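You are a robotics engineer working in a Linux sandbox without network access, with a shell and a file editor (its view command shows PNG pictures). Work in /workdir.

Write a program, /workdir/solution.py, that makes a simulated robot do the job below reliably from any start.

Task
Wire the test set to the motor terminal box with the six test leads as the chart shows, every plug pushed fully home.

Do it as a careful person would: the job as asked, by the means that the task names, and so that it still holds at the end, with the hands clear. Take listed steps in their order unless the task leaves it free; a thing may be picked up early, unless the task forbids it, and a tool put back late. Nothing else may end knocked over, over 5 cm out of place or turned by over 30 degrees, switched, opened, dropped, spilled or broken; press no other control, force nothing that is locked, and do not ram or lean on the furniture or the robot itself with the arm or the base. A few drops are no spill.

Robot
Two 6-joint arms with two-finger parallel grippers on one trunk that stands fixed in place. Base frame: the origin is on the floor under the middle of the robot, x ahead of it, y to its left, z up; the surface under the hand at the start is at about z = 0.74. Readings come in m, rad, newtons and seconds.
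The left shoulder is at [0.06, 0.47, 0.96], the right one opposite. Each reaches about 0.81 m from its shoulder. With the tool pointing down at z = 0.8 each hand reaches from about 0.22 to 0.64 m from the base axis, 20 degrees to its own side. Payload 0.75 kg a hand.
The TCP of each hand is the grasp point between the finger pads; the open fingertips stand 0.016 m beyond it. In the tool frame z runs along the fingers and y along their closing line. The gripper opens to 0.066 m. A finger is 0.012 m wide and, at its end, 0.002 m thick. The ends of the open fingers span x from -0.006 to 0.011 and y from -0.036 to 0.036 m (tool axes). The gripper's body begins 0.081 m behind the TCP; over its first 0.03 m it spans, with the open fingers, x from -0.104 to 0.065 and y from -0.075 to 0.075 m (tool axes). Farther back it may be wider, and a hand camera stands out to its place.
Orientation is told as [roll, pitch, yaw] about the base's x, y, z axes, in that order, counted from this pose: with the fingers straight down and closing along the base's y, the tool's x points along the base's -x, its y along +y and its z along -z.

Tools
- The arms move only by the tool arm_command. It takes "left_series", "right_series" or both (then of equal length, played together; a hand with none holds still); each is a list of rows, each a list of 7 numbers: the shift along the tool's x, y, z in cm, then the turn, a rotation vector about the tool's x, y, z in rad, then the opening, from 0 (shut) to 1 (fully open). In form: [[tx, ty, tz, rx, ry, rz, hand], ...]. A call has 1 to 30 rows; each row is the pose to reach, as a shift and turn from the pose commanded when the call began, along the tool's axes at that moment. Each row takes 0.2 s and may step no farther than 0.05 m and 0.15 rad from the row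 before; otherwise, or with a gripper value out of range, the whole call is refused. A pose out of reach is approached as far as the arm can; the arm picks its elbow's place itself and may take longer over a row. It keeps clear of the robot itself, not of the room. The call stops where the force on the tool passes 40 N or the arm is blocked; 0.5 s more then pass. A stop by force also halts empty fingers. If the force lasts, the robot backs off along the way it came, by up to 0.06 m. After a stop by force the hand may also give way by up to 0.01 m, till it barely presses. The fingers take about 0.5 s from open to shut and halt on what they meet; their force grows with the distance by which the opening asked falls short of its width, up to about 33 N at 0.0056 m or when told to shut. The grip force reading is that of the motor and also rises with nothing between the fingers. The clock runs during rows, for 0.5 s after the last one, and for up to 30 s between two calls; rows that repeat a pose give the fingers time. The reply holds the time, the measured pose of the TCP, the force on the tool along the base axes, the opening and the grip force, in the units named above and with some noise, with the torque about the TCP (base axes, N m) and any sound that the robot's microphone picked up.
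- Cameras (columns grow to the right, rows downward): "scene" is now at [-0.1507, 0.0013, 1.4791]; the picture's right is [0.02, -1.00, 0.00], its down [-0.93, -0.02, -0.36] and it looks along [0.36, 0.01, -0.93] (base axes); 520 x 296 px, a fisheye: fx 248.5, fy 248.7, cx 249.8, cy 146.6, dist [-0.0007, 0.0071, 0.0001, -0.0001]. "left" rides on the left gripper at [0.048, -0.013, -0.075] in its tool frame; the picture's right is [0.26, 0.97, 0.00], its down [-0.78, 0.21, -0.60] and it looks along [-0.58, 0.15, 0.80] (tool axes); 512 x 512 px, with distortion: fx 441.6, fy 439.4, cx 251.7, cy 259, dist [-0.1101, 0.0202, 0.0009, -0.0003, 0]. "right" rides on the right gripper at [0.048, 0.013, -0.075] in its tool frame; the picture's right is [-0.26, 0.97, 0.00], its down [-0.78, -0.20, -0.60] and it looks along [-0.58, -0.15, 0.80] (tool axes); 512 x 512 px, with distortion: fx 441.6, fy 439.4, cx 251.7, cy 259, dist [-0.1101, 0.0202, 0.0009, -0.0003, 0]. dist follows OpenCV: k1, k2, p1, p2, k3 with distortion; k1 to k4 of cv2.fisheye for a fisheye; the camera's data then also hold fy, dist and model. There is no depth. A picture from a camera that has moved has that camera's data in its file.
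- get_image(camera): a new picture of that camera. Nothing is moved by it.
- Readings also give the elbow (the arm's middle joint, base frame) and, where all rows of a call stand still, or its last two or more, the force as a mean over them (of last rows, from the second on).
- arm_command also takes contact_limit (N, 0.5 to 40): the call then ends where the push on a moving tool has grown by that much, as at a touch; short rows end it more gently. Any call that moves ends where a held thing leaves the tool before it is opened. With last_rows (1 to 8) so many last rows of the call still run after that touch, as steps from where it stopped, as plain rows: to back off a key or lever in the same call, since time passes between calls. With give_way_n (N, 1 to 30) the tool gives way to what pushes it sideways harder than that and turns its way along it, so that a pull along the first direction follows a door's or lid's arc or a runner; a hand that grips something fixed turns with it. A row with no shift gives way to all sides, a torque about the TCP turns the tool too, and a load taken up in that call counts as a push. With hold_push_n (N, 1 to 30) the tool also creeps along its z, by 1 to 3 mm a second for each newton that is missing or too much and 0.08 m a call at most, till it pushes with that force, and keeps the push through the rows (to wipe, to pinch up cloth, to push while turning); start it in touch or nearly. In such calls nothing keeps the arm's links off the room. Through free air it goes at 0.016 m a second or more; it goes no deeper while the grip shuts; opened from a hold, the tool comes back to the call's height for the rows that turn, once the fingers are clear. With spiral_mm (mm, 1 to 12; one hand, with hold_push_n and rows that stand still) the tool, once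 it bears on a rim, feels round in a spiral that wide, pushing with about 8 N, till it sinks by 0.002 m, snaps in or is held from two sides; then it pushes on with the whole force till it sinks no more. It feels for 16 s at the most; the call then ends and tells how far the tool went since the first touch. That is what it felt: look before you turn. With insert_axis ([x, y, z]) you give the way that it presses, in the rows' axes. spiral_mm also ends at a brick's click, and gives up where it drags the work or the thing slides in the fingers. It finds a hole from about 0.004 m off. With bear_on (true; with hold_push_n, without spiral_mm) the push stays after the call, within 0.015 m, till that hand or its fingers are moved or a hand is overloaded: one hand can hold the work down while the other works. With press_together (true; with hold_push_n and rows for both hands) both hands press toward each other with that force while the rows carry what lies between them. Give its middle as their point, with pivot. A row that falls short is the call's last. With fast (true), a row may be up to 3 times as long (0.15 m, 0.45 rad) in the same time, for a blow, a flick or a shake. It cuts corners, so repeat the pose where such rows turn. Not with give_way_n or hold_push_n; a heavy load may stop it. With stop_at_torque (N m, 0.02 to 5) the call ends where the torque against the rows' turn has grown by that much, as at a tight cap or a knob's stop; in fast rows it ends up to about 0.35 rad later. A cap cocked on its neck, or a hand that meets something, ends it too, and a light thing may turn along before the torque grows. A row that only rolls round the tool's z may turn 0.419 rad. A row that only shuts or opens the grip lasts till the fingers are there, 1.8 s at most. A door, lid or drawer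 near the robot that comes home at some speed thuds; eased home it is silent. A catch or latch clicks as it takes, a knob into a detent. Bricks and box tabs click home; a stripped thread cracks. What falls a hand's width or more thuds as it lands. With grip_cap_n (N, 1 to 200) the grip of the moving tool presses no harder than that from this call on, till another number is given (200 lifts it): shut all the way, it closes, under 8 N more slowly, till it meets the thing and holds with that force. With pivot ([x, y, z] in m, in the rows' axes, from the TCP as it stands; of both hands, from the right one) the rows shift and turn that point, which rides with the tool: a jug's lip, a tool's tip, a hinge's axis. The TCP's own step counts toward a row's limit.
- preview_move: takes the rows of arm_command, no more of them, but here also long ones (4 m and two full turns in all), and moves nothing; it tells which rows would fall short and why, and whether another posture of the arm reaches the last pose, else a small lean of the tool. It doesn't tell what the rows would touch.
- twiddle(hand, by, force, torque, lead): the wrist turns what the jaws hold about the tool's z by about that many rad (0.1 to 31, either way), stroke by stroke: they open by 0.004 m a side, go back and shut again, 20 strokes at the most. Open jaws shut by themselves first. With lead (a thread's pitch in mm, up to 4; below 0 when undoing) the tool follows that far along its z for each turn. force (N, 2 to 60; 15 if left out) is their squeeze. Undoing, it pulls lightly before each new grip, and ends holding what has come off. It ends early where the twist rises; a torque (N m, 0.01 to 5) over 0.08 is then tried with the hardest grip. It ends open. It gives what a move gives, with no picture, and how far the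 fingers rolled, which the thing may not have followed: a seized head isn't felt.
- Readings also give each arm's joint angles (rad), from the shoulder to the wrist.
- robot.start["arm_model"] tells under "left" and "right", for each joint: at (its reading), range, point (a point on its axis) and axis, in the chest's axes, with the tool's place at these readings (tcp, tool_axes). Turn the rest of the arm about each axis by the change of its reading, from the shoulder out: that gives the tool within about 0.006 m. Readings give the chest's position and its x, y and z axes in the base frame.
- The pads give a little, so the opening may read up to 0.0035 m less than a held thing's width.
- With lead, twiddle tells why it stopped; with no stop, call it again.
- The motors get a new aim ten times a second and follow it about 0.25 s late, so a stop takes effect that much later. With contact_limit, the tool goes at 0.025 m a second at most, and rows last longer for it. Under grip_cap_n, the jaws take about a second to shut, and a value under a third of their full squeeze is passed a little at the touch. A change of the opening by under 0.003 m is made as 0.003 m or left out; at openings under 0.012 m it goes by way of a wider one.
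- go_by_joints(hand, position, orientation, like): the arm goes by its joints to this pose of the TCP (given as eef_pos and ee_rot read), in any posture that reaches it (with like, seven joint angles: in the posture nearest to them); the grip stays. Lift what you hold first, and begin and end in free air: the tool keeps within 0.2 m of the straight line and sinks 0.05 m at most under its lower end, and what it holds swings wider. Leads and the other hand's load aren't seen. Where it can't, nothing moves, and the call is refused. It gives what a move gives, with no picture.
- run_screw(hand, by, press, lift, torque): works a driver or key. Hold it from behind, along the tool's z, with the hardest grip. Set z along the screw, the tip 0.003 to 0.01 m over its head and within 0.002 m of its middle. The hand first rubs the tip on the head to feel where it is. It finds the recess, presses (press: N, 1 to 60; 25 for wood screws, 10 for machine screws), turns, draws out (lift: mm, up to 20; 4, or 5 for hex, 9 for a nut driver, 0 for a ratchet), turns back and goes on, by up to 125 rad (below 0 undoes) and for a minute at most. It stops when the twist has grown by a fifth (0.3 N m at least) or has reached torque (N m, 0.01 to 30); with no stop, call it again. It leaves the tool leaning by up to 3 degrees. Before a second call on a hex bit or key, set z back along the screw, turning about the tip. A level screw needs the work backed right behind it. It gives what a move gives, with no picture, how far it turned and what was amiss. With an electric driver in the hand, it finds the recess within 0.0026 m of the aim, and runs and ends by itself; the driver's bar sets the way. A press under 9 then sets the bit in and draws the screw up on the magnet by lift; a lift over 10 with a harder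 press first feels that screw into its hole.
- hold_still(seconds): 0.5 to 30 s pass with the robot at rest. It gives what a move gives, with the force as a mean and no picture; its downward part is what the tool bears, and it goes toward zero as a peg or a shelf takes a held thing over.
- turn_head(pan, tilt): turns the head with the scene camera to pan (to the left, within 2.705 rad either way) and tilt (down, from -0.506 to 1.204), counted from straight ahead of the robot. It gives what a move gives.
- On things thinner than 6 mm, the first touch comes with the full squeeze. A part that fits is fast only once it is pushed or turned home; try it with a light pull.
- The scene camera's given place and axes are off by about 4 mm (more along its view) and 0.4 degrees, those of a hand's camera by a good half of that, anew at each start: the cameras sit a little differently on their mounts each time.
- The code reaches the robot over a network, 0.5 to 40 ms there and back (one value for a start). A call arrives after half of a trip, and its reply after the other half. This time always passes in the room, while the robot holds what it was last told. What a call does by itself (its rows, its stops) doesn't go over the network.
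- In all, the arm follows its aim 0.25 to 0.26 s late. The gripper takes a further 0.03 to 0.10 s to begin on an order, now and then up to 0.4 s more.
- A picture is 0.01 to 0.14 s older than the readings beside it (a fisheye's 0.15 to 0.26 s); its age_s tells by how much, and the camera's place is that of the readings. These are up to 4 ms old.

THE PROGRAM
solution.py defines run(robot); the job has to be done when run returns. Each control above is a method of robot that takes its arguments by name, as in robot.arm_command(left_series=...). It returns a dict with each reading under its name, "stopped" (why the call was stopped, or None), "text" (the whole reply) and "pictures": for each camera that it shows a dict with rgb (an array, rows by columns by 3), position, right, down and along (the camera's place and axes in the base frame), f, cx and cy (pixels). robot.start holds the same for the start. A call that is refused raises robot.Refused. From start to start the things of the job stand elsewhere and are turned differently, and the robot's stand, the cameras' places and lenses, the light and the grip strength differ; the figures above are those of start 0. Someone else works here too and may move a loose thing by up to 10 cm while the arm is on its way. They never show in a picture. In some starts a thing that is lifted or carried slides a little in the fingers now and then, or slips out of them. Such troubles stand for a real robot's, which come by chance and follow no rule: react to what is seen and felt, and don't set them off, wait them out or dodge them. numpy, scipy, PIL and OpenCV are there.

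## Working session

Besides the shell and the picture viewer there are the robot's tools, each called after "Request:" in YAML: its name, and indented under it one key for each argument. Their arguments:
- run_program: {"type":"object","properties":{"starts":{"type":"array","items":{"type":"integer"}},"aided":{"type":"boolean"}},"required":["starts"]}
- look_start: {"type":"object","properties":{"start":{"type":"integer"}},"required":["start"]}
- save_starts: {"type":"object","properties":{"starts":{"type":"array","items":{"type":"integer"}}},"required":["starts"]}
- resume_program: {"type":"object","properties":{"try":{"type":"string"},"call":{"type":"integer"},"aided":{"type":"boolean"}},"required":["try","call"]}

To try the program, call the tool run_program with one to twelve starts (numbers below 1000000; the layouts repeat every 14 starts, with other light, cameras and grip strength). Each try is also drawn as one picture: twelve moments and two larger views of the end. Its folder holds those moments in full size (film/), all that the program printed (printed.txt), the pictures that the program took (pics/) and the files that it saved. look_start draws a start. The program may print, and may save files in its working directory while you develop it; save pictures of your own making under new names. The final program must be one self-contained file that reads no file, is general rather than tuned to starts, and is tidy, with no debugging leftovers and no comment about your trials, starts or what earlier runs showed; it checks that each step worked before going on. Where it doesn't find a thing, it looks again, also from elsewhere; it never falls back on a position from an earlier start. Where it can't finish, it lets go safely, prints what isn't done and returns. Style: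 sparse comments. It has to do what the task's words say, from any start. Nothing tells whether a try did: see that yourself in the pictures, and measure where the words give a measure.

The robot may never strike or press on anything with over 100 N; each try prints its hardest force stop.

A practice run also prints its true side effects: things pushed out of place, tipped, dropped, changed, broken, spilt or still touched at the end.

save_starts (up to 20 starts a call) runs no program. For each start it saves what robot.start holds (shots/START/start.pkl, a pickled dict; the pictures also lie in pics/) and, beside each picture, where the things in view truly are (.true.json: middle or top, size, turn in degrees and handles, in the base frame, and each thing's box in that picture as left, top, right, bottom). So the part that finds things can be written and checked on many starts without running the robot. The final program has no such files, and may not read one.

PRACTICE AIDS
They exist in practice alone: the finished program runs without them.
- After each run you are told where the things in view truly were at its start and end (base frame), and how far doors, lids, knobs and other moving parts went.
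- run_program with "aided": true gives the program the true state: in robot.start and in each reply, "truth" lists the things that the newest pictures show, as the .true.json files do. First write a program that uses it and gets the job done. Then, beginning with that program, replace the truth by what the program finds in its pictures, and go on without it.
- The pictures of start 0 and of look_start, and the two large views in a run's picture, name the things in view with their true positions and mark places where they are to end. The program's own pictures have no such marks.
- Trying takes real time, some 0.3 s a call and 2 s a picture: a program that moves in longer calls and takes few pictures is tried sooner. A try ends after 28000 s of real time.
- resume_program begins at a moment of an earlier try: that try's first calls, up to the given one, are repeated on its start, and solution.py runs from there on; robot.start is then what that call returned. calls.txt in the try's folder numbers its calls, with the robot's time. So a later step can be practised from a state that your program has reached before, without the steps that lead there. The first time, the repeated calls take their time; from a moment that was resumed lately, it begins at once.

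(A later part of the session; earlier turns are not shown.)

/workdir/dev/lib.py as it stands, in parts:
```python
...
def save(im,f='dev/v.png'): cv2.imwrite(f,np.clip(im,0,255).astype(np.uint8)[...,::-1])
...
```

```bash
cd /workdir && for s in 100 101 102 103 104 105 106 107 108 109 110 111; do echo "$s: $(cat runs/024_start$s/printed.txt)"; done; ls runs/024_start103 runs/024_start103/pics; cat runs/024_start103/calls.txt | cut -c1-200
```

```text
100: 
101: 
102: 
103: Not done: a socket panel could not be made out.
104: 
105: 
106: 
107: 
108: 
109: 
110: 
111: 
runs/024_start103:
calls.txt
film
film.png
pics
printed.txt
solution.py

runs/024_start103/pics:
000_left.json
000_left.png
000_right.json
000_right.png
000_scene.json
000_scene.png
005_scene.json
005_scene.png
008_left.json
008_left.png
010_left.json
010_left.png
012_left.json
012_left.png
014_left.json
014_left.png
017_left.json
017_left.png
1 2.4 s arm_command
2 4.7 s arm_command
3 5.8 s turn_head
4 5.8 s get_image
5 11.4 s arm_command
6 11.5 s get_image
7 13.0 s arm_command
8 13.0 s get_image
9 14.3 s arm_command
10 14.3 s get_image
11 15.8 s arm_command
12 15.9 s get_image
13 17.6 s arm_command
14 17.6 s get_image
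15 20.5 s arm_command
16 21.7 s arm_command
```

View /workdir/runs/024_start103/film.png

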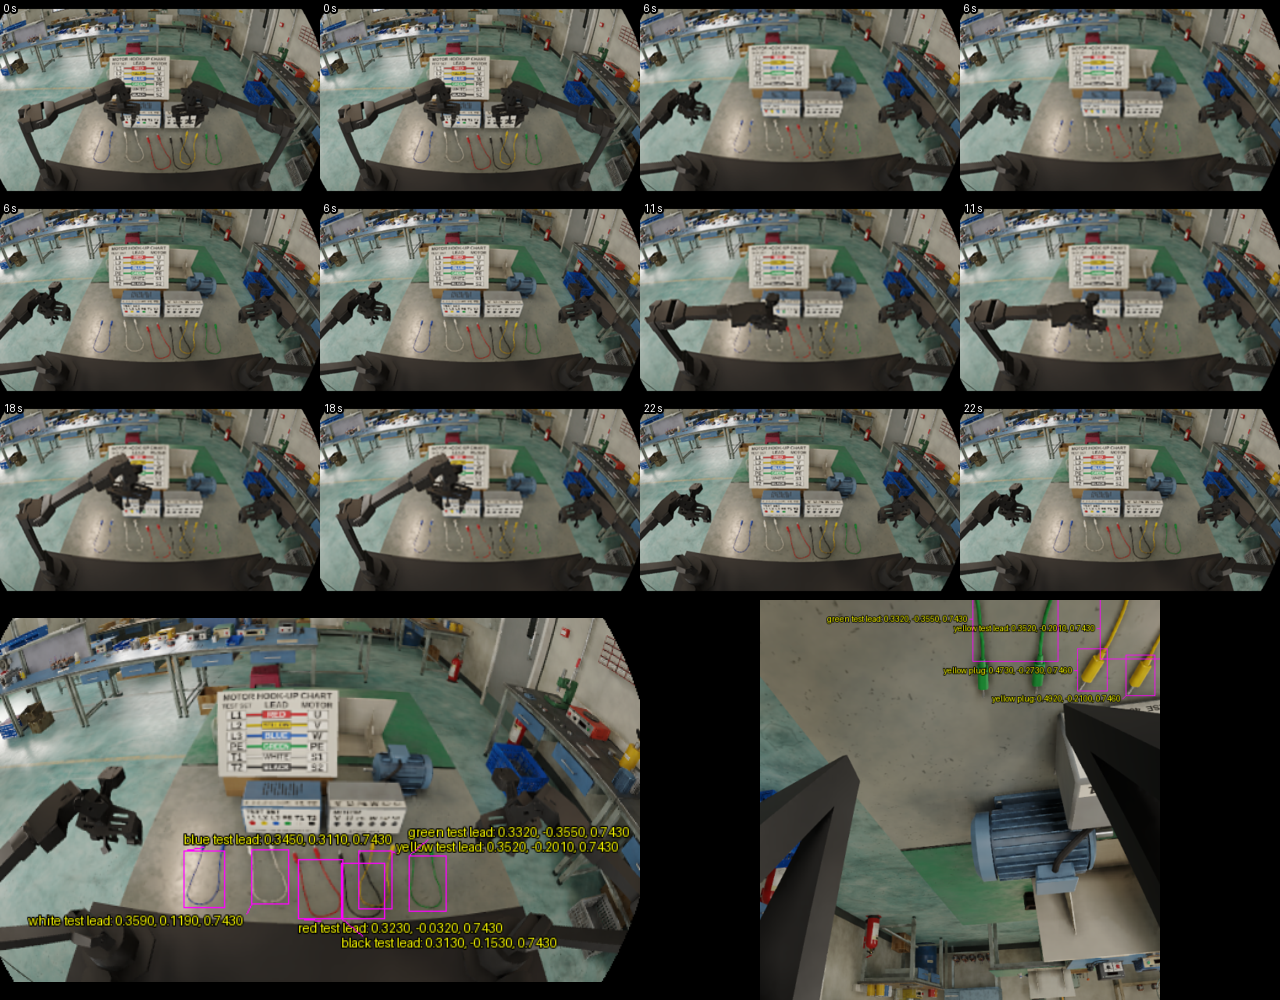

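```bash
cd /workdir && wc -l src/*.py && cat src/g_job.py
```

```text
  175 src/a_head.py
  104 src/b_fit.py
  168 src/c_panel.py
  102 src/c_read.py
  224 src/d_arm.py
  277 src/e_plug.py
  102 src/f_room.py
  720 src/g_job.py
 1872 total
# ---------------------------------------------------------------- the job

CARRY, ALOFT = TABLE + 0.11, TABLE + 0.135
SHORT = 0.0015
SHOULDER = -BODY_HALF - 0.008


class Job:
    """A socket is (panel, place), both counted from the left."""

    def __init__(self, robot):
        self.robot = robot
        self.arms = [Arm(robot, name) for name in SIDE]
        self.panels = []
        self.board = None
        self.chart = {}
        self.loose = {colour: [] for colour in COLOURS}
        self.misses = dict.fromkeys(COLOURS, 0)
        self.moves = dict.fromkeys(COLOURS, 0)
        self.wired = {}
        self.snapped = set()
        self.busy = None
        self.held = None
        self.colour = None
        self.origin = None

    # ------------------------------------------------------------ getting about

    @property
    def boxes(self):
        return [panel.pose for panel in self.panels]

    def seat(self, socket, depth=HOME):
        """The pose of a plug whose pin is this deep in a socket."""
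        return self.panels[socket[0]].pose @ pose(SOCKETS[socket[1]] + (depth - PIN_END, 0, 0))

    def clearance(self, tool, opening, load=(), but=None):
        """How far the hand keeps from the boxes, their plugs, what stands behind and the robot's beam, and its body from the bench."""
        points = apply(tool, np.vstack([HAND, finger_points(opening), *load]))
        room = [box_distance(self.boxes, points), points[:len(HAND), 2].min() - TABLE - 0.01,
                np.maximum(points[:, 0] - BEAM_FRONT, points[:, 2] - BEAM_TOP).min()]
        plugs = [apply(self.seat(socket), SPINE) for socket in self.wired if socket != but]
        return min(room + [hand_distance(tool, opening, np.vstack(plugs)) - BODY_RADIUS] if plugs else room)

    def usable(self, arm, tool, opening=NARROW, margin=0.004, elbow=0.65, but=None):
        return self.clearance(tool, opening, but=but) > margin and arm.posture(tool, elbow) is not None

    def ascent(self, arm, low, height, opening, load=()):
        """Two stops from a pose up to this height, as far along the fingers as there is room."""
        full = max(0, height - low[2, 3]) / max(0.6, -low[2, 2])
        least, ways = min(0.01, self.clearance(low, opening, load) - 0.002), []
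        for along, back in ((full, 0), (0.04, 0), (0, 0), (0.02, 0.04), (0, 0.06)):
            first = backed(low, min(along, full))
            top = arm.drawn_in(lifted(first, height, min(back, full))) if full else low
            steps = (blend(A, B, share) for A, B in ((low, first), (first, top)) for share in (0.25, 0.5, 0.75, 1))
            fault = 2 * any(self.clearance(T, opening, load) < least for T in steps) + any(arm.posture(T, 0.45) is None for T in (first, top) if not np.allclose(T, low))
            ways.append((fault, [first, top]))
            if not fault:
                break
        return min(ways, key=lambda way: way[0])[1]

    def go(self, arm, *stops, **options):
        """Move; a hand that is held back gives way, so that a cable that it has caught goes slack."""
        try:
            arm.move(*stops, **options)
        except Snag:
            eased = (shifted(arm.tool, arm.force * distance / (np.linalg.norm(arm.force) + 1)) for distance in (0.05, 0.03, 0.015))
            for T in itertools.islice((T for T in eased if T[2, 3] > TABLE + 0.03 and self.usable(arm, T, arm.opening, elbow=0.4)), 1):
                arm.move(T, step=0.015, learn=False)
            raise

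    def rise(self, arm):
        if arm.tool[2, 3] < ALOFT - 0.015:
            self.go(arm, *self.ascent(arm, arm.tool, ALOFT, arm.opening), step=0.025, rest=0, learn=False)

    def travel(self, arm, goal, opening=None, low=False):
        """Go up, across over the cables and down to a pose; or else straight and low."""
        if self.busy not in (None, arm):
            self.park(self.busy)
        self.busy = arm
        if opening and opening > arm.opening + 0.01:
            self.rise(arm)
        arm.expect(goal)
        floor, load, step = (ALOFT, (), 0.04) if self.held is None else (TABLE if low else CARRY, [apply(self.held, PIN[-16::4])], 0.025)
        start, width = arm.tool, opening or arm.opening
        least = min(0.01, *(self.clearance(T, width, load) - 0.003 for T in (start, goal)))
        up, down = (self.ascent(arm, T, floor, width, load) for T in (start, goal))
        for more, back in ((0, 0), (0, 0.03), (0.03, 0.05), (0.06, 0), (0.06, 0.08), (0.12, 0.03), (0.12, 0.12)):
            stops = [*up, *(arm.drawn_in(lifted(way[1], floor + more, back)) for way in (up, down)), *down[::-1], goal]
            stops = [T for T, last in zip(stops, [start] + stops) if not np.allclose(T, last)] or [goal]
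            path = arm.route(stops, 0.02)
            if path and min(self.clearance(arm.forward(q)[0], width, load) for q in path) >= least:
                return self.go(arm, *stops, grip=opening and min(1.0, opening / JAW), step=step)
        raise Setback(f"no clear way to {goal[:3, 3].round(2)}")

    def park(self, arm):
        goal = pose((0.25, 0.40 * arm.side, 1.05), tool_axes(rad(20)))
        if arm.tool[2, 3] < ALOFT + 0.05:
            self.busy = arm
            self.travel(arm, shifted(goal, (0.03, -0.08 * arm.side, -0.07)), JAW)
        arm.move(goal, grip=1)
        if self.busy is arm:
            self.busy = None

    def look(self, arm, first=None, doubt=0.02):
        """A hand picture; where a panel shows, it also tells where the hand truly is."""
        view = arm.look()
        ahead = apply(view.pose, (0, 0, 0.15))
        view.anchor = None
        tries = [(first, doubt)] if first and doubt < 0.02 else []
        tries += [(panel, 0.02 if arm.offsets else 0.06) for panel in sorted(self.panels, key=lambda p: (p is not first, np.linalg.norm(p.pose[:3, 3] - ahead)))]
        for panel, doubt in tries:
            T = panel.track(view, doubt)
            if T is not None:
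                arm.correct(view, panel.pose @ inv(T))
                view.anchor = panel
                break
        return view

    # ------------------------------------------------------------ the boxes and the chart

    def find_boxes(self):
        for arm in self.arms:
            self.park(arm)
        for pan, tilt in ((0, 0.75), (0.15, 0.6), (-0.15, 0.9)):
            self.robot.turn_head(pan=pan, tilt=tilt)
            scene = View(self.robot.get_image(camera="scene")["pictures"]["scene"])
            boxes, self.board = spot_boxes(scene), spot_chart(scene)
            if boxes and self.board is not None:
                self.panels = [Panel(T) for T in boxes]
                return
        raise Setback("the two boxes and the chart were not found")

    def learn_panels(self):
        sightings = []
        for arm, panel in zip(self.arms, self.panels):
            views, yaw = [], yaw_of(panel.pose)
            for distance, lean, aside in ((0.40, 20, 0), (0.45, 15, 0), (0.45, 15, 0.025), (0.45, 15, -0.025), (0.5, 5, 0)):
                target = apply(panel.pose, (0, aside, 0.005))
                arm.move(arm.aimed_at(target, distance, rad(lean), yaw - rad(10) * arm.side, (-0.015, 0, 0.016)))
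                views.append(arm.look())
                if panel.learn(views[-1]):
                    break
            else:
                raise Setback("a socket panel could not be made out")
            for distance, lean, aside, swing in ((0.27, 20, -0.09, -15), (0.22, 25, 0.06, -20)):
                target = apply(panel.pose, (0, aside * arm.side, 0))
                arm.move(arm.aimed_at(target, distance, rad(lean), yaw + rad(swing) * arm.side))
                views.append(arm.look())
            mount, quality = fit_mount(views, arm.mount, arm.opening)
            dbg("mount", arm.name, quality, gap(arm.mount, mount) * 1e3)
            if quality > 0.6:
                for view in views:
                    view.pose = view.pose @ inv(arm.mount) @ mount
                    hide_fingers(view, mount, arm.opening)
                arm.mount = mount
            sightings += views[-3:]
            self.park(arm)
        self.place_panels(sightings)

    def place_panels(self, views):
        """Put the panels where the hand cameras' places and their pictures agree best."""
        rough = np.array([[*p.pose[:2, 3], yaw_of(p.pose)] for p in self.panels])
        seen = [(view, [(k, T) for k, T in enumerate(p.track(view, 0.06) for p in self.panels) if T is not None]) for view in views]
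        placed = lambda x: [flat(px, py, TABLE + SOCKET_HEIGHT, yaw) for px, py, yaw in x.reshape(2, 3)]

        def residuals(x):
            poses, parts = placed(x), [((x.reshape(2, 3) - rough) / (0.015, 0.01, 0.03)).ravel()]
            for view, found in seen:
                cameras = [poses[k] @ inv(T) for k, T in found]
                parts += [gap(view.pose, camera)[[0, 1, 5]] / (0.005, 0.005, 0.08) for camera in cameras]
                if len(cameras) == 2:
                    parts.append(gap(*cameras)[[0, 1, 5]] / (0.003, 0.003, 0.012))
            return np.concatenate(parts)

        x = least_squares(residuals, rough.ravel(), loss="soft_l1", x_scale=0.01).x
        dbg("panels", rough.ravel(), x, [[k for k, _ in found] for _, found in seen], residuals(x))
        for panel, T in zip(self.panels, placed(x)):
            panel.pose = T

    def read_chart(self):
        """Match the chart's labels with those over the sockets."""
        shapes, seen = [label_shapes(panel) for panel in self.panels], {}
        arm = self.arms[int(self.board[1, 3] < 0)]
        for distance, aside, lean in ((0.62, -0.02, 42), (0.55, -0.1, 42), (0.55, 0.09, 42), (0.5, -0.13, 30), (0.5, 0.12, 30)):
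            target = apply(self.board, (0, aside, 0))
            self.travel(arm, arm.aimed_at(target, distance, rad(lean), yaw_of(self.board) - rad(15) * arm.side, (-0.022, 0, 0.016)))
            rows = read_rows(self.look(arm), self.board, shapes)
            if rows:
                colours = tuple(rows[0])
                seen[colours] = np.maximum(seen.get(colours, 0), rows[1])
                self.chart = match_sockets(colours, seen[colours])
                dbg("== chart", self.chart)
                if self.chart:
                    return
        raise Setback("the chart could not be read")

    # ------------------------------------------------------------ finding plugs

    def inspect(self, spot, distance, swing=0.0, panel=None):
        """Look down on a place of the bench."""
        target = np.array([*spot[:2], LYING])
        near = self.arms[int(target[1] < (0 if self.busy is None else -0.05 * self.busy.side))]
        for arm, lean, more in itertools.product([near] + self.arms, (0, 10, -10, 20, 30), (0, 0.03, 0.06, 0.1)):
            tool = arm.aimed_at(target, distance + more, rad(lean), swing - rad(15) * arm.side, (0.004, 0, 0.016))
            if tool[2, 3] > ALOFT - 0.01 and self.usable(arm, tool, JAW, 0.015, 0.55):
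                self.travel(arm, tool, JAW)
                return self.look(arm, panel)
        raise Setback(f"no view of {target.round(2)}")

    def open_sockets(self, colour):
        return [socket for socket in self.chart[colour] if socket not in self.wired]

    def plugs(self, colour):
        """The loose plugs of a lead as last seen, the left one first."""
        return sorted((T for _, T in self.loose[colour]), key=lambda T: -T[1, 3])

    def note_plugs(self, view, spot, size, colour):
        """Tells whether all loose plugs of this lead are known now."""
        seated = [view.pixels(self.seat(socket)[:3, 3]) for socket in self.chart[colour] if socket in self.wired]
        fresh = [plug for plug in find_plugs(view, self.boxes, spot, size, colour)
                 if all(np.linalg.norm(view.pixels(plug[1][:3, 3]) - uv) > 20 for uv in seated)]
        same = lambda one, other: np.linalg.norm(one[1][:2, 3] - other[1][:2, 3]) < 0.03
        older = [old for old in self.loose[colour] if not any(same(old, new) and new[0] > old[0] for new in fresh)]
        fresh = [new for new in fresh if not any(same(old, new) for old in older)]
        wanted = len(self.open_sockets(colour))
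        self.loose[colour] = sorted(fresh + older, key=lambda plug: -plug[0])[:wanted]
        dbg("plugs", colour, [((T[:2, 3] * 1e3).round().tolist(), round(np.degrees(yaw_of(T))), round(q, 2)) for q, T in self.loose[colour]])
        return len(self.loose[colour]) == wanted

    def sweep(self):
        for y in np.arange(0.525, -0.6, -0.15):
            with contextlib.suppress(Setback):
                view = self.inspect((0.44, y), 0.33)
                for colour in COLOURS:
                    self.note_plugs(view, (0.44, y), 0.4, colour)

    def locate(self, colour):
        """Fresh poses of the loose plugs of this lead, sought where they were and then ever farther off."""
        guesses, self.loose[colour] = [T[:2, 3] for T in self.plugs(colour)], []
        spots = [np.mean([other for other in guesses if np.linalg.norm(other - guess) < 0.1], 0) for guess in guesses]
        spots = [spot for k, spot in enumerate(spots) if k == 0 or not np.allclose(spot, spots[0])]
        grid = [np.array([x, y]) for k, x in enumerate((0.32, 0.42, 0.52)) for y in np.arange(-0.55 + 0.07 * (k % 2), 0.6, 0.14)]
        ends = spots + [self.seat(socket)[:2, 3] for socket in self.chart[colour] if socket in self.wired]
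        grid.sort(key=lambda spot: min([np.linalg.norm(spot - end) for end in ends], default=0))
        looks = [(spot, distance, swing) for distance, swing in ((0.24, 0), (0.31, 0.45), (0.27, -0.45)) for spot in spots]
        for k, (spot, distance, swing) in enumerate(looks + [(spot, 0.3, 0) for spot in grid]):
            if self.loose[colour] and k >= len(looks) + 8:
                break
            if k < len(looks) and any(np.linalg.norm(T[:2, 3] - spot) < 0.02 for T in self.plugs(colour)):
                continue
            with contextlib.suppress(Setback):
                if self.note_plugs(self.inspect(spot, distance, swing * np.sign(spot[1])), spot, 0.36, colour):
                    break
        if not self.loose[colour]:
            raise Impasse(f"a {colour} plug was not found")
        return self.plugs(colour)

    # ------------------------------------------------------------ choosing what to do

    def socket_roll(self, arm, socket, grip, strict=True):
        """The least roll about the pin with which this arm serves a socket, or None."""
        choices = [(0, 0.9), (8, 0.9), (16, 0.9), (16, 0.7), (22, 0.7)] + ([] if strict else [(22, 0.5), (30, 0.5), (-10, 0.5)])
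        for roll, elbow in choices:
            rolled = nudge([0, 0, 0, -rad(roll) * arm.side, 0, 0]) @ grip
            if all(self.usable(arm, self.seat(socket, depth) @ rolled, 0.013, 0.001, elbow, socket) for depth in (0.018, -0.035)):
< truncated lines 276-444 >
...known for known in self.loose[colour] if known[1] is not plug]
        self.draw_out(arm, tool, 0 if by_tail else 0.025)
        if not by_tail and fouled(self.watch(arm, fresh=True), arm.mount, colour, self.held):
            raise Snag(f"another cable came up with the {colour} plug")

    def draw_out(self, arm, tool, distance):
        """Lift the plug just taken, first drawing its pin from under any cable."""
        low = backed(tool, 0.008)
        drawn = shifted(low, -distance * self.origin[:3, 0])
        if not self.usable(arm, drawn, arm.opening, min(0.01, self.clearance(low, arm.opening) - 0.002), 0.55):
            drawn = low
        arm.move(low, drawn, backed(drawn, 0.007), self.ascent(arm, drawn, tool[2, 3] + 0.045, arm.opening)[1], step=0.012)

    def watch(self, arm, panel=None, doubt=0.02, fresh=False):
        """See how the plug sits in the fingers; tells the picture."""
        view = self.look(arm, panel, doubt)
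        held = fit_held(view, arm.mount, arm.opening, self.colour, self.held, fresh) if arm.opening > 0.008 else None
        if held is None:
            raise Setback(f"the {self.colour} plug is no longer seen in the fingers")
        self.held = held
        return view

    def put_down(self, arm, place, grip, low=False):
        axes = (place @ grip)[:3, :3]
        tool = pose(place[:3, 3] - axes @ self.held[:3, 3], axes)
        self.travel(arm, shifted(tool, (0, 0, 0.025)), low=low)
        self.look(arm)
        tips = np.vstack([finger_corners(side, arm.opening)[:4] for side in (1, -1)])
        sink = apply(tool, np.vstack([tips, apply(self.held, BODY)]))[:, 2].min() - TABLE
        arm.move(shifted(tool, (0, 0, -sink - 0.001)), step=0.008, learn=False)
        self.let_go(arm)
        arm.move(backed(arm.tool, 0.012), step=0.012, rest=0, learn=False)
        arm.move(*self.ascent(arm, arm.tool, TABLE + 0.065, 0.05), grip=0.05 / JAW, step=0.012, rest=0, learn=False)

    def let_go(self, arm):
        self.loose[self.colour].insert(0, (1.0, level(arm.tool @ self.held)))
        self.held = None
        arm.set_grip(NARROW)

    def refuges(self, here):
        """Places for a plug after a setback; first one inside the lead that it lay by, whose cable may have caught it."""
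        places = [flat(x, here[1, 3], LYING, yaw) for x in (0.35, 0.39, 0.43) for yaw in (0, yaw_of(here))]
        if self.origin is None:
            return places
        for path in self.lead_paths():
            if np.linalg.norm(path[:, :2] - self.origin[:2, 3], axis=1).min() < 0.05:
                inward = np.array([0.46, path[:, 1].mean()]) - self.origin[:2, 3]
                spots = [self.origin[:2, 3] + inward * min(1, far / np.linalg.norm(inward)) for far in (0.05, 0.03, 0.015)]
                places = [flat(*spot, LYING, yaw) for spot in spots for yaw in (yaw_of(self.origin), 0)] + places
                break
        return places + [self.origin]

    def recover(self, colour, setback):
        """After a setback: lay down what is held and get the hand up."""
        dbg("!! setback", setback)
        self.misses[colour] += 1
        arm = self.busy
        if self.held is not None and arm.opening > SHUT:
            with contextlib.suppress(Setback):
                here = arm.tool @ self.held
                if box_distance(self.boxes, apply(here, PIN)) < 0.03 and here[2, 3] > LYING + 0.02:
                    arm.move(shifted(arm.tool, -0.03 * here[:3, 0]), step=0.012)
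                grip = upright(inv(self.held))
                place = next((T for T in self.refuges(here) if self.can_take(arm, T, grip, -0.1)), None)
                if place is not None:
                    self.put_down(arm, place, grip, isinstance(setback, Snag))
        if self.held is not None:
            self.let_go(arm)
        if arm is not None:
            with contextlib.suppress(Setback):
                self.rise(arm)

    # ------------------------------------------------------------ plugging in

    def lined_up(self, arm, socket, depth):
        """The tool pose that has the held plug's pin this deep in a socket."""
        grip = upright(inv(self.held))
        roll = self.socket_roll(arm, socket, grip, False)
        if roll is None:
            raise Setback(f"the {self.colour} plug sits askew in the fingers")
        return self.seat(socket, depth) @ nudge([0, 0, 0, roll, 0, 0]) @ grip

    def pin_tip(self, arm, socket, doubt=0.004):
        """Where the held pin's tip is, counted from the mouth of a socket; None if the panel is not made out."""
        panel = self.panels[socket[0]]
        view = self.watch(arm, panel, doubt)
        tip = apply(inv(self.seat(socket, PIN_END)) @ view.pose @ inv(arm.mount) @ self.held, (PIN_END, 0, 0))
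        dbg("tip", tip * 1e3, arm.force, view.anchor is panel)
        return tip if view.anchor is panel else None

    def enter(self, arm, socket, aside):
        """Steer the pin into its socket by sight, and the last bit by feel; tells whether it is in."""
        def step(place, push=(0, 0, 0), learn=True):
            arm.creep(pose(apply(mouth, place) - axes @ apply(self.held, (PIN_END, 0, 0)), axes), mouth[:3, :3] @ push, learn)
            return self.pin_tip(arm, socket)

        arm.move(self.lined_up(arm, socket, -0.026), step=0.012)
        at = self.pin_tip(arm, socket, 0.01)
        mouth, axes = self.seat(socket, PIN_END), self.lined_up(arm, socket, 0)[:3, :3]
        for depth in (-0.018, -0.011, -0.005, -0.001):
            at = None if at is None else step(aside + (depth, 0, 0))
        for tries in range(8):
            if at is None or at[0] > 0.0035 or np.linalg.norm((aside - at)[1:]) > 0.005:
                break
            miss = (aside - at) * (0, 1, 1)
            beyond = miss * min(1, 0.0004 * tries / (np.linalg.norm(miss) + 1e-6))
            at = step(aside + beyond + (at[0] + 0.002, 0, 0), 800 * beyond + (1.5 + 0.4 * tries, 0, 0), False)
        return at is not None and at[0] > 0.0035 and np.linalg.norm(at[1:]) < 0.0025

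    def plug_in(self, arm, socket):
        arm.snapped = False
        self.travel(arm, shifted(self.lined_up(arm, socket, -0.045), (0, 0, 0.012)))
        for rise in (0.03, 0.06, None):
            if self.pin_tip(arm, socket, 0.02) is not None:
                break
            if rise is None:
                raise Setback("the panel is hidden")
            arm.move(shifted(self.lined_up(arm, socket, -0.045 - rise), (0, 0, rise)), step=0.02)
        for aside in 0.0013 * np.array([(0, 0, 0), (0, 0, 1), (0, 0, -1), (0, 1, 0), (0, -1, 0)]):
            if self.enter(arm, socket, aside):
                self.misses[self.colour] = 0
                return self.seat_fully(arm, socket)
        raise Setback(f"the {self.colour} plug did not find its socket")

    def push_home(self, arm, socket):
        """Push straight, ever harder, till the plug snaps in. The hand keeps its bearing, so that the pin does not jam."""
        seat, axes = self.seat(socket, 0), arm.tool[:3, :3]
        for force in (7, 13, 18, 22, 25, 28, 31, 34):
            plug = arm.tool @ self.held
            depth = (inv(seat) @ plug)[0, 3]
            if depth < 0.001:
                raise Setback(f"the {self.colour} plug came out of its socket")
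            if arm.snapped or depth > HOME + 0.004 or arm.opening < SHUT:
                break
            goal = pose(plug[:3, 3] + seat[:3, 0] * np.clip(HOME - depth, 0, 0.003) - axes @ self.held[:3, 3], axes)
            arm.creep(goal, seat[:3, 0] * force, learn=False)
            self.look(arm, self.panels[socket[0]], 0.004)
            dbg("push", force, (inv(seat) @ arm.tool @ self.held)[0, 3] * 1e3, arm.force)
        arm.creep(arm.tool, learn=False)
        if arm.snapped:
            self.snapped.add(socket)

    def is_home(self, socket, depth):
        return socket in self.snapped and depth is not None and depth > HOME - SHORT

    def comb(self, arm, socket, way):
        """Stroke the panel on both sides of a plug, upward (1) or downward (-1), to free a cable that it pinches."""
        mouth = arm.tool @ inv(upright(inv(self.seat(socket, PIN_END)) @ arm.tool))
        for lean in (35, 30, 25):
            axes = mouth[:3, :3] @ tool_axes(rad(lean))
            tip = axes @ (finger_corners(1, 0)[2] * (1, 0, 1))
            stroke = [pose(apply(mouth, (x, 0, way * z)) - tip, axes)
                      for x, z in ((-0.014, -0.02), (-0.003, -0.02), (0, -0.016), (0, -0.004), (0, 0.008), (0, 0.02), (0, 0.02), (-0.014, 0.02))]
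            if all(arm.posture(T, 0.4) is not None for T in stroke):
                arm.move(*stroke[:2], grip=0.02 / JAW, step=0.008, learn=False)
                for k, T in enumerate(stroke[2:-1]):
                    self.look(arm, self.panels[socket[0]], 0.004)
                    arm.creep(T, mouth[:3, :3] @ (2, 0, way * k), learn=False)
                    dbg("comb", apply(inv(mouth), arm.tool[:3, 3] + tip) * 1e3, arm.force)
                return arm.move(stroke[-1], step=0.008, learn=False)

    def seat_fully(self, arm, socket):
        """Push the held plug home and let go. Without a snap it is taken afresh, unless twice seen to be right in."""
        depths = []
        for way in (0, None) if socket in self.snapped else (0, -1, 1, None):
            self.push_home(arm, socket)
            arm.set_grip(NARROW)
            self.held, self.wired[socket] = None, self.colour
            depth = seated_depth(self.look(arm, self.panels[socket[0]]), self.colour, self.seat(socket))
            depths.append(depth or 0)
            if sum(seen > HOME - SHORT / 3 for seen in depths) > 1:
                self.snapped.add(socket)
            dbg("== seated", self.colour, socket, socket in self.snapped, depth)
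            if depth is None or self.is_home(socket, depth) or way is None:
                break
            grip = next((grip for server, grip in self.seated_grips(socket) if server is arm), None)
            if grip is None:
                break
            if way and depth < HOME - SHORT:
                self.comb(arm, socket, way)
            self.take_seated(arm, socket, grip, depth)
        arm.move(backed(arm.tool, 0.05), step=0.015, rest=0, learn=False)
        if depth is None:
            self.verify(socket)

    def seated_grips(self, socket):
        return [(arm, nudge([0, 0, 0, self.socket_roll(arm, socket, grip), 0, 0]) @ grip) for arm, grip in self.servers(self.wired[socket], socket)]

    def take_seated(self, arm, socket, grip, depth):
        """Take a plug in its socket close behind its body, so that it cannot slide in the fingers when pushed."""
        tool = self.seat(socket, min(depth, HOME)) @ shifted(grip, (SHOULDER - apply(grip, PAD)[0], 0, 0))
        arm.snapped = False
        for distance in (0.012, 0):
            arm.move(backed(tool, distance), grip=NARROW / JAW, step=0.008)
            self.look(arm, self.panels[socket[0]])
        arm.creep(tool)
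        arm.set_grip(0, 3)
        if not SHUT < arm.opening < 0.0155:
            arm.set_grip(NARROW)
            raise Setback(f"the fingers did not close on the seated {self.wired[socket]} plug")
        self.colour, self.held, self.origin = self.wired.pop(socket), inv(arm.tool) @ self.seat(socket, depth), None

    def depth_from_above(self, socket):
        """The deepest that a socket's plug is seen to sit, or None if it isn't seen."""
        panel, depths = self.panels[socket[0]], []
        for swing in (0, 0.4, -0.4):
            view = self.inspect(apply(self.seat(socket), (0.005, 0, 0)), 0.24, swing, panel)
            depth = seated_depth(view, self.wired[socket], self.seat(socket)) if view.anchor is panel else None
            depths += [] if depth is None else [depth]
            if depths and depths[0] > HOME - SHORT / 2:
                break
        dbg("== check", self.wired[socket], socket, np.array(depths) * 1e3)
        return np.median(depths) if depths else None

    def verify(self, socket):
        """Tells whether this socket's plug is home. If not, it is pushed in again, or noted as loose."""
        colour, panel, depth = self.wired[socket], self.panels[socket[0]], self.depth_from_above(socket)
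        if self.is_home(socket, depth):
            return True
        for arm, grip in self.seated_grips(socket)[:1]:
            self.travel(arm, backed(self.seat(socket) @ grip, 0.03), NARROW)
            closer = seated_depth(self.look(arm, panel), colour, self.seat(socket))
            if depth is None and closer is None:
                del self.wired[socket]
                self.snapped.discard(socket)
                self.loose[colour].insert(0, (1.0, level(self.seat(socket, -0.02))))
                raise Setback(f"the {colour} plug is not in its socket")
            if depth is None and self.is_home(socket, closer):
                return True
            self.take_seated(arm, socket, grip, depth if closer is None else closer)
            self.seat_fully(arm, socket)
        return False

    # ------------------------------------------------------------ the whole

    def hindrance(self, colour):
        """Leads that lie in the middle, and that will cover few others, come first."""
        middle = np.mean([box[1, 3] for box in self.boxes]) / 2
        return 0.04 * len(self.covered(colour)) + abs(np.mean([T[1, 3] for T in self.plugs(colour)] or [1]) - middle)

    def connect(self, colour):
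        self.make_way(colour)
        for _ in range(10):
            if self.open_sockets(colour):
                try:
                    self.advance(colour)
                except Setback as setback:
                    self.recover(colour, setback)
                    if isinstance(setback, Impasse):
                        break

    def wire(self):
        """Tells the sockets whose plug was seen to be home at the end."""
        self.find_boxes()
        self.learn_panels()
        self.read_chart()
        self.sweep()
        for _ in range(4):
            waiting = [colour for colour in COLOURS if self.open_sockets(colour)]
            while waiting:
                waiting.sort(key=self.hindrance)
                self.connect(waiting.pop(0))
            home = []
            for socket, colour in sorted(self.wired.items()):
                try:
                    home += [socket] * self.verify(socket)
                except Setback as setback:
                    self.recover(colour, setback)
            dbg("== home", len(home))
            if len(home) == 2 * len(COLOURS):
                break
        return home


def run(robot):
    job = Job(robot)
    try:
        home = job.wire()
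        for colour, sockets in job.chart.items():
            if not set(sockets) <= set(home):
                print(f"Not done: the {colour} lead is not fully home at both ends.")
    except Setback as setback:
        print(f"Not done: {setback}.")
    for arm in job.arms:
        with contextlib.suppress(Setback):
            job.park(arm)
```

```bash
cd /workdir && cat src/c_panel.py && sed -n 1,102p src/f_room.py
```

```text
# ---------------------------------------------------------------- the two socket panels

def on_face(right, down):
    right, down = np.broadcast_arrays(right, down)
    return np.stack([np.zeros(right.shape), -right, -down], -1)


def face_grid(cell, pad=0.0):
    right = np.arange(-BOX_HALF - pad, BOX_HALF + pad + cell / 2, cell)
    down = np.arange(SOCKET_HEIGHT - BOX_HEIGHT - pad, SOCKET_HEIGHT + pad + cell / 2, cell)
    return on_face(right[None, :], down[:, None])


SOCKETS = on_face((np.arange(6) - 2.5) * SOCKET_STEP, 0.0)


def face_edges(view, T, points, outward):
    """Where edges of the face lie in the picture, and their normals there."""
    uv = view.lens(apply(T, points))
    tangent = view.lens(apply(T, points + 1e-4 * np.cross(outward, (1, 0, 0)))) - uv
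    normals = tangent[:, ::-1] * [1, -1] / (np.linalg.norm(tangent, axis=1, keepdims=True) + 1e-9)
    return uv, normals * np.sign(((view.lens(apply(T, points + 1e-4 * outward)) - uv) * normals).sum(1, keepdims=True))


def spot_boxes(scene):
    """Rough poses of the two panels from the head camera, the left one first."""
    cell = 0.004
    grid = face_grid(cell, cell)
    right, down = -grid[..., 1], -grid[..., 2]
    model = np.where((np.abs(right) < FACE_HALF) & (down > -FACE_TOP) & (down < FACE_BOTTOM), 1.0, 0.4)
    for socket in SOCKETS:
        model[np.linalg.norm(grid - socket, axis=-1) < RING] = 0.25
        model[(np.abs(right + socket[1]) < 0.012) & (np.abs(down + 0.025) < 0.009)] = 0.55
    model = blur(model.astype(np.float32), 0.8)
    grey, along, hits = scene.rgb.min(2), np.arange(-0.65, 0.65, cell), []
    strip = on_face(along[None, :], down[:, :1])
    for yaw in rad(np.arange(-24, 24.1, 1.5)):
        for x in np.arange(0.38, 0.72, 0.004):
            T = flat(x, 0, TABLE + SOCKET_HEIGHT, yaw)
            score = correlate(sample(grey, scene.pixels(apply(T, strip))), model)[0]
            for k in np.flatnonzero((score == ndi.maximum_filter1d(score, 21)) & (score > 0.4)):
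                hits.append((score[k], T @ pose((0, right[0, 0] - along[k], 0))))
    chosen = []
    for score, T in sorted(hits, key=lambda hit: -hit[0]):
        if all(np.linalg.norm(T[:2, 3] - other[:2, 3]) > 0.22 for other in chosen):
            dbg("box", score, T[:3, 3], np.degrees(yaw_of(T)))
            chosen.append(T)
        if len(chosen) == 2:
            return sorted(chosen, key=lambda T: -T[1, 3])
    return None


class Panel:
    """One box's face. Once learnt from a picture, it tells where a hand camera really is."""

    CELL = 0.0005

    def __init__(self, T):
        self.pose = T
        self.print = None

    def find_row(self, view, T):
        grid = face_grid(0.001, 0.07)
        grey = sample(view.rgb.min(2), view.lens(apply(T, grid)))
        r = np.hypot(*np.mgrid[-15:16, -15:16])
        rings = (np.where(r < 2.5, 0, np.where(r < 10, 0.35, 1)), np.where(r < 2.5, 0, np.where(np.abs(r - 10) < 0.6, 0.5, 1)))
        score = np.max([correlate(grey, blur(ring.astype(np.float32), 1), (r < 14).astype(np.float32)) for ring in rings], 0)
        score = np.pad(score.clip(0, 1), 15) ** 2
        wide, best = cv2.dilate(score, np.ones((5, 5))), (0, None)
        for step, slant in itertools.product(np.arange(33, 44, 0.8), rad(np.arange(-10, 10.1, 1))):
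            row = np.outer((np.arange(6) - 2.5) * step, (np.sin(slant), np.cos(slant))).round().astype(int)
            total = sum(np.roll(wide, -d, (0, 1)) for d in row)
            if total.max() > best[0]:
                best = total.max(), row + np.unravel_index(total.argmax(), total.shape)
        if best[0] < 2.2 or (best[1] < 5).any() or (best[1] > np.array(score.shape) - 6).any():
            return None
        cells = [(r - 4, c - 4) + np.array(peak(score[r - 4:r + 5, c - 4:c + 5])[1::-1]).round().astype(int) for r, c in best[1]]
        return view.lens(apply(T, [grid[r, c] for r, c in cells]))

    def learn(self, view):
        """Fit the rings and the face's rim in a picture of the whole face, and keep its print."""
        prior = inv(view.pose) @ self.pose
        row = self.find_row(view, prior)
        if row is None:
            return False
        spread = np.r_[[0.03] * 3, [0.05] * 3]
        T, _ = solve_pose(view, prior, np.vstack([SOCKETS] * 2), np.vstack([row] * 2), np.repeat(np.eye(2), 6, 0), prior, spread, prior)
        angle = np.linspace(0, 2 * np.pi, 20, endpoint=False)
        spokes = on_face(np.cos(angle), np.sin(angle))
        across, upright = np.linspace(-0.11, 0.11, 40), np.linspace(-0.055, 0.04, 20)
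        parts = [(socket + RING * spokes, -spokes) for socket in SOCKETS]
        parts += [(on_face(across, -FACE_TOP), (0, 0, 1)), (on_face(across, FACE_BOTTOM), (0, 0, -1)),
                  (on_face(-FACE_HALF, upright), (0, 1, 0)), (on_face(FACE_HALF, upright), (0, -1, 0))]
        points = np.vstack([p for p, _ in parts])
        outward = np.vstack([np.broadcast_to(n, p.shape) for p, n in parts])
        part = np.concatenate([[k] * len(p) for k, (p, _) in enumerate(parts)])
        grey = view.rgb.min(2)
        for reach in (4, 2.5, 1.5):
            uv, normals = face_edges(view, T, points, outward)
            found, strength = find_edges(view.free, grey, uv, normals, reach, 1)
            filled = sample(grey, view.lens(apply(T, points + 0.004 * outward))) < 0.8 * sample(grey, uv - 3 * normals)
            keep = (strength > 4) & (filled | (part >= 6))
            T, miss = solve_pose(view, T, points[keep], found[keep], normals[keep], prior, spread, prior, 0.4)
        hit = np.bincount(part[keep][miss < 0.8], minlength=10) / np.bincount(part)
        grid = view.lens(apply(T, face_grid(self.CELL)))
        shown = sample(view.free, grid[12:-12, 12:-12]).mean()
        dbg("learn", hit, np.median(miss), shown)
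        if (hit[:6] > 0.5).sum() < 5 or hit[6:8].min() < 0.4 or hit[8:].min() < 0.3 or shown < 0.985:
            return False
        self.print = blur(sample(grey, grid), 0.7)
        slopes = np.dstack([ndi.gaussian_filter(self.print, 1, order=order) for order in ((0, 1), (1, 0))])
        steep = np.linalg.norm(slopes, axis=2)
        cells = np.argwhere(cv2.Canny(*(16 * slopes).astype(np.int16).transpose(2, 0, 1).copy(), 16 * 0.15 * steep.max(), 16 * 0.25 * steep.max(), L2gradient=True))
        cells = cells[(cells > 8).all(1) & (cells < np.array(steep.shape) - 8).all(1)][::2]
        darker = -slopes[cells[:, 0], cells[:, 1]] / steep[cells[:, 0], cells[:, 1], None]
        found, strength = find_edges(np.ones_like(steep), self.print, cells[:, ::-1].astype(float), darker, 1.5, 1)
        self.marks = (face_grid(self.CELL)[0, 0] + on_face(*(found.T * self.CELL)))[strength > 0]
        self.darker = on_face(*darker.T)[strength > 0]
        return True

    def slide(self, view, grey, T):
        """T moved along the face to where the print matches the picture best."""
        uv = view.lens(apply(T, face_grid(self.CELL)[16:-16:3, 16:-16:3]))
        shown = (sample(view.free, uv) > 0.99).astype(np.float32)
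        coarse = blur(self.print, 2)[1::3, 1::3]
        level = blur(sample(grey, uv) * shown, 6) / (blur(shown, 6) + 1e-6)
        c, r, _ = peak(correlate(np.pad(coarse - blur(coarse, 6), 12), blur((sample(grey, uv) - level) * shown, 0.7)))
        return T @ pose(-on_face((c - 17) * 3 * self.CELL, (r - 17) * 3 * self.CELL))

    def fit(self, view, image, marks, T, prior, doubt):
        """Refine a pose by the print's edges; also tells the share of them that was found."""
        points, outward = self.marks[marks], self.darker[marks]
        size = view.K[0, 0] / np.median(apply(prior, points)[:, 2])
        for reach in (0.003, 0.002, 0.001, 0.0007):
            uv, normals = face_edges(view, T, points, outward)
            found, strength = find_edges(view.free, image, uv, normals, max(1.5, reach * size), 1)
            keep = strength * size > 4000
            if keep.sum() < 40:
                return T, 0
            T, miss = solve_pose(view, T, points[keep], found[keep], normals[keep], prior,
                                 np.r_[[doubt / 4 + 0.001] * 3, [doubt] * 3], np.eye(4), max(0.6, 0.0004 * size))
        good = normals[keep][miss < max(0.6, 0.00035 * size)]
        pinned = np.linalg.eigvalsh(good.T @ good)[0] > 40
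        return T, pinned * len(good) / max(1, (sample(view.free, uv) > 0.99).sum())

    def track(self, view, doubt):
        """The panel's pose in the camera frame, or None if too little of it shows. doubt is the hand's likely error in rad."""
        prior = inv(view.pose) @ self.pose
        places = apply(prior, self.marks)
        shown = np.flatnonzero((sample(view.free, view.lens(places)) > 0.5) & (places[:, 2] > 0.03))
        eye = inv(prior)[:3, 3]
        if len(shown) < 120 or eye[0] > -0.4 * np.linalg.norm(eye - self.marks[shown].mean(0)):
            return None
        middle, marks, grey = places[shown].mean(0), shown[::len(shown) // 600 + 1], view.rgb.min(2)
        soft = blur(grey, np.sqrt(max((0.0007 * view.K[0, 0] / middle[2]) ** 2 - 0.5, 0.2)))
        spread, steps = 0.002 + doubt * (0.1 + middle[2]), np.diag([0.008] * 3 + [0.05] * 3)
        starts = [np.zeros(6)] + [sign * steps[k] * times for k, times in ((2, 1), (5, 1), (2, 2), (3, 1), (4, 1)) for sign in (1, -1)]
        best = (0.47, None)
        for k, start in enumerate([None] + starts):
            T = prior if start is None else self.slide(view, grey, pose(middle) @ nudge(start) @ pose(-middle) @ prior)
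            T, share = self.fit(view, soft, marks, T, prior, doubt if k < 2 else max(doubt, 0.02))
            stray = np.linalg.norm(apply(T @ inv(prior), middle) - middle) / spread
            dbg("track", k, len(marks), share, stray, gap(prior, T) * 1e3)
            best = max(best, (share - 0.025 * stray - 0.002 * stray ** 2, T), key=lambda choice: choice[0])
            if best[0] > (0.6 if k == 0 and stray < 0.5 else 0.7):
                break
        return best[1]

# ---------------------------------------------------------------- clearances and grips

def block(*spans):
    return np.array(list(itertools.product(*(np.linspace(a, b, int(abs(b - a) / 0.018) + 2) for a, b in spans))))


PALM = np.array([[(-0.018, 0.018), (-0.07, 0.07), (-0.09, -0.066)],
                 [(-0.104, -0.05), (-0.025, 0.025), (-0.125, -0.083)],
                 [(0.036, 0.065), (-0.03, 0.03), (-0.095, -0.062)],
                 [(-0.03, 0.03), (-0.04, 0.04), (-0.22, -0.1)]])
HAND = np.vstack([block(*spans) for spans in PALM])
SPINE = np.c_[np.linspace(BOOT_END, BODY_HALF, 6), np.zeros((6, 2))]
CABLE = 0.39
PAD = np.array([0.0017, 0, 0.012])
NARROW, SHUT = 0.024, 0.0005
BEAM_FRONT, BEAM_TOP = 0.192, 0.842


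@functools.lru_cache(64)
def finger_points(opening):
    return np.vstack([finger_corners(side, opening, -0.03) for side in (1, -1)]
                     + [block((-0.024, 0.03), (side * opening / 2, side * (opening / 2 + 0.024)), (-0.04, -0.064)) for side in (1, -1)])


def box_distance(boxes, points):
    least = np.inf
    for box in boxes:
        inside = apply(inv(box), points) - (BOX_DEPTH / 2, 0, BOX_HEIGHT / 2 - SOCKET_HEIGHT)
        beyond = np.abs(inside) - (BOX_DEPTH / 2, BOX_HALF, BOX_HEIGHT / 2)
        distance = np.linalg.norm(beyond.clip(0), axis=1) + beyond.max(1).clip(max=0)
        least = min(least, distance.min(), BOX_DEPTH / 2 + 0.05 - inside[:, 0].max())
    return least


def hand_distance(tool, opening, points):
    local = apply(inv(tool), points)
    x, y, up = local[:, 0], np.abs(local[:, 1]), 0.0165 - local[:, 2]
    fingers = np.max([x - 0.0069 - 0.195 * up, 0.93 * (-x - 0.0036 - 0.39 * up), 0.91 * (y - opening / 2 - 0.0012 - 0.46 * up), -up, up - 0.085], 0)
    return min(fingers.min(), (np.abs(local[:, None] - PALM.mean(2)) - np.ptp(PALM, axis=2) / 2).max(2).min())


def grip_on_bench(lean, along=0.0, backwards=False, roll=0.0):
    """The tool in the frame of a lying plug, with the lower fingertip on the bench."""
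    R = tool_axes(lean, np.pi * backwards, roll)
    tips = np.vstack([finger_corners(side, NARROW)[:4] for side in (1, -1)])
    height = -(tips @ R.T)[:, 2].min() - BODY_RADIUS
    pad = R @ PAD
    return pose((along - pad[0], -pad[1] + (height + pad[2]) * R[1, 2] / R[2, 2], height), R)


def level(T):
    return flat(*T[:3, 3], yaw_of(T))


def upright(grip):
    """A tool pose in a plug's frame, rolled about the pin till the fingers close level."""
    return tidy(nudge([0, 0, 0, -np.arctan2(grip[2, 1], grip[1, 1]), 0, 0]) @ grip)


def backed(tool, distance):
    return tool @ pose((0, 0, -distance))


def lifted(tool, height, back=0.0):
    """At least this high, and so much nearer to the robot."""
    return shifted(tool, (-back, 0, max(0, height - tool[2, 3])))


def cable_needed(plug, other):
    ends = [apply(T, [(BOOT_END, 0, 0), (BOOT_END - 0.025, 0, 0)]) for T in (plug, other)]
    return 0.05 + np.linalg.norm(ends[0][1] - ends[1][1])


def hairpin(plug, other):
    """How sharply the cable has to turn round behind this plug, from 0 to 4."""
    way = apply(inv(plug), apply(other, SPINE[0])) - SPINE[0]
    return (1 + way[0] / np.linalg.norm(way)) ** 2 * np.clip((cable_needed(plug, other) - 0.2) / 0.15, 0, 1)


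def slung(first, second):
    """Points along a lead that is plugged in at these two places."""
    ends = [apply(T, SPINE[0]) for T in (first, second)]
    half, angle = (ends[1] - ends[0]) / 2, np.linspace(0, np.pi, 40)[:, None]
    depth = np.sqrt(max(2 * (CABLE / np.pi) ** 2 - half @ half, 0))
    return np.vstack([apply(first, SPINE), apply(second, SPINE), ends[0] + half * (1 - np.cos(angle)) - first[:3, 0] * depth * np.sin(angle)])


def cover(plug, lead):
    """Above 0 where a plugged-in lead would be in the way of taking this plug."""
    room = np.where(np.arange(len(lead)) < 2 * len(SPINE), 0.042, 0.022)
    return max(0, (1 - np.linalg.norm(lead[:, :2] - plug[:2, 3], axis=1) / room).max())


def clutter_map(view, boxes, centre, size):
    """A function that tells how much lies on the bench around given places (1 where unseen)."""
    image, valid, grid = bench_map(view, boxes, centre, size)
    levels = (image * 60 + 128).clip(0, 255).astype(np.uint8)
    odd = np.abs(levels.astype(np.float32) - cv2.medianBlur(levels, 31)).max(2) / 60
    clutter = blur(np.where(valid, ((odd - 0.1) / 0.15).clip(0, 1), 0.3).astype(np.float32), 2)
    return lambda points: sample(clutter - 0.3, (points[:, 1::-1] - grid[0, 0, 1::-1]) / 0.001) + 0.3
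```

```bash
cd /workdir && python - <<'E'
from PIL import Image
d='runs/024_start103/pics/'
ims=[Image.open(d+n) for n in ['008_left.png','010_left.png','012_left.png','014_left.png','017_left.png','005_scene.png']]
W=Image.new('RGB',(1560,1024))
for k,im in enumerate(ims): W.paste(im,((k%3)*512,(k//3)*512))
W.save('dev/v.png')
E
cat runs/024_start103/pics/008_left.json
```

```text
{"position": [0.1958, 0.0944, 1.026], "right": [-0.0696, 0.9941, -0.083], "down": [0.5582, 0.1078, 0.8227], "along": [0.8268, 0.0109, -0.5624], "f": 441.6, "cx": 251.7, "cy": 259.0, "fy": 439.4, "dist": [-0.1101, 0.0202, 0.0009, -0.0003, 0], "model": "radial", "age_s": 0.113}
```

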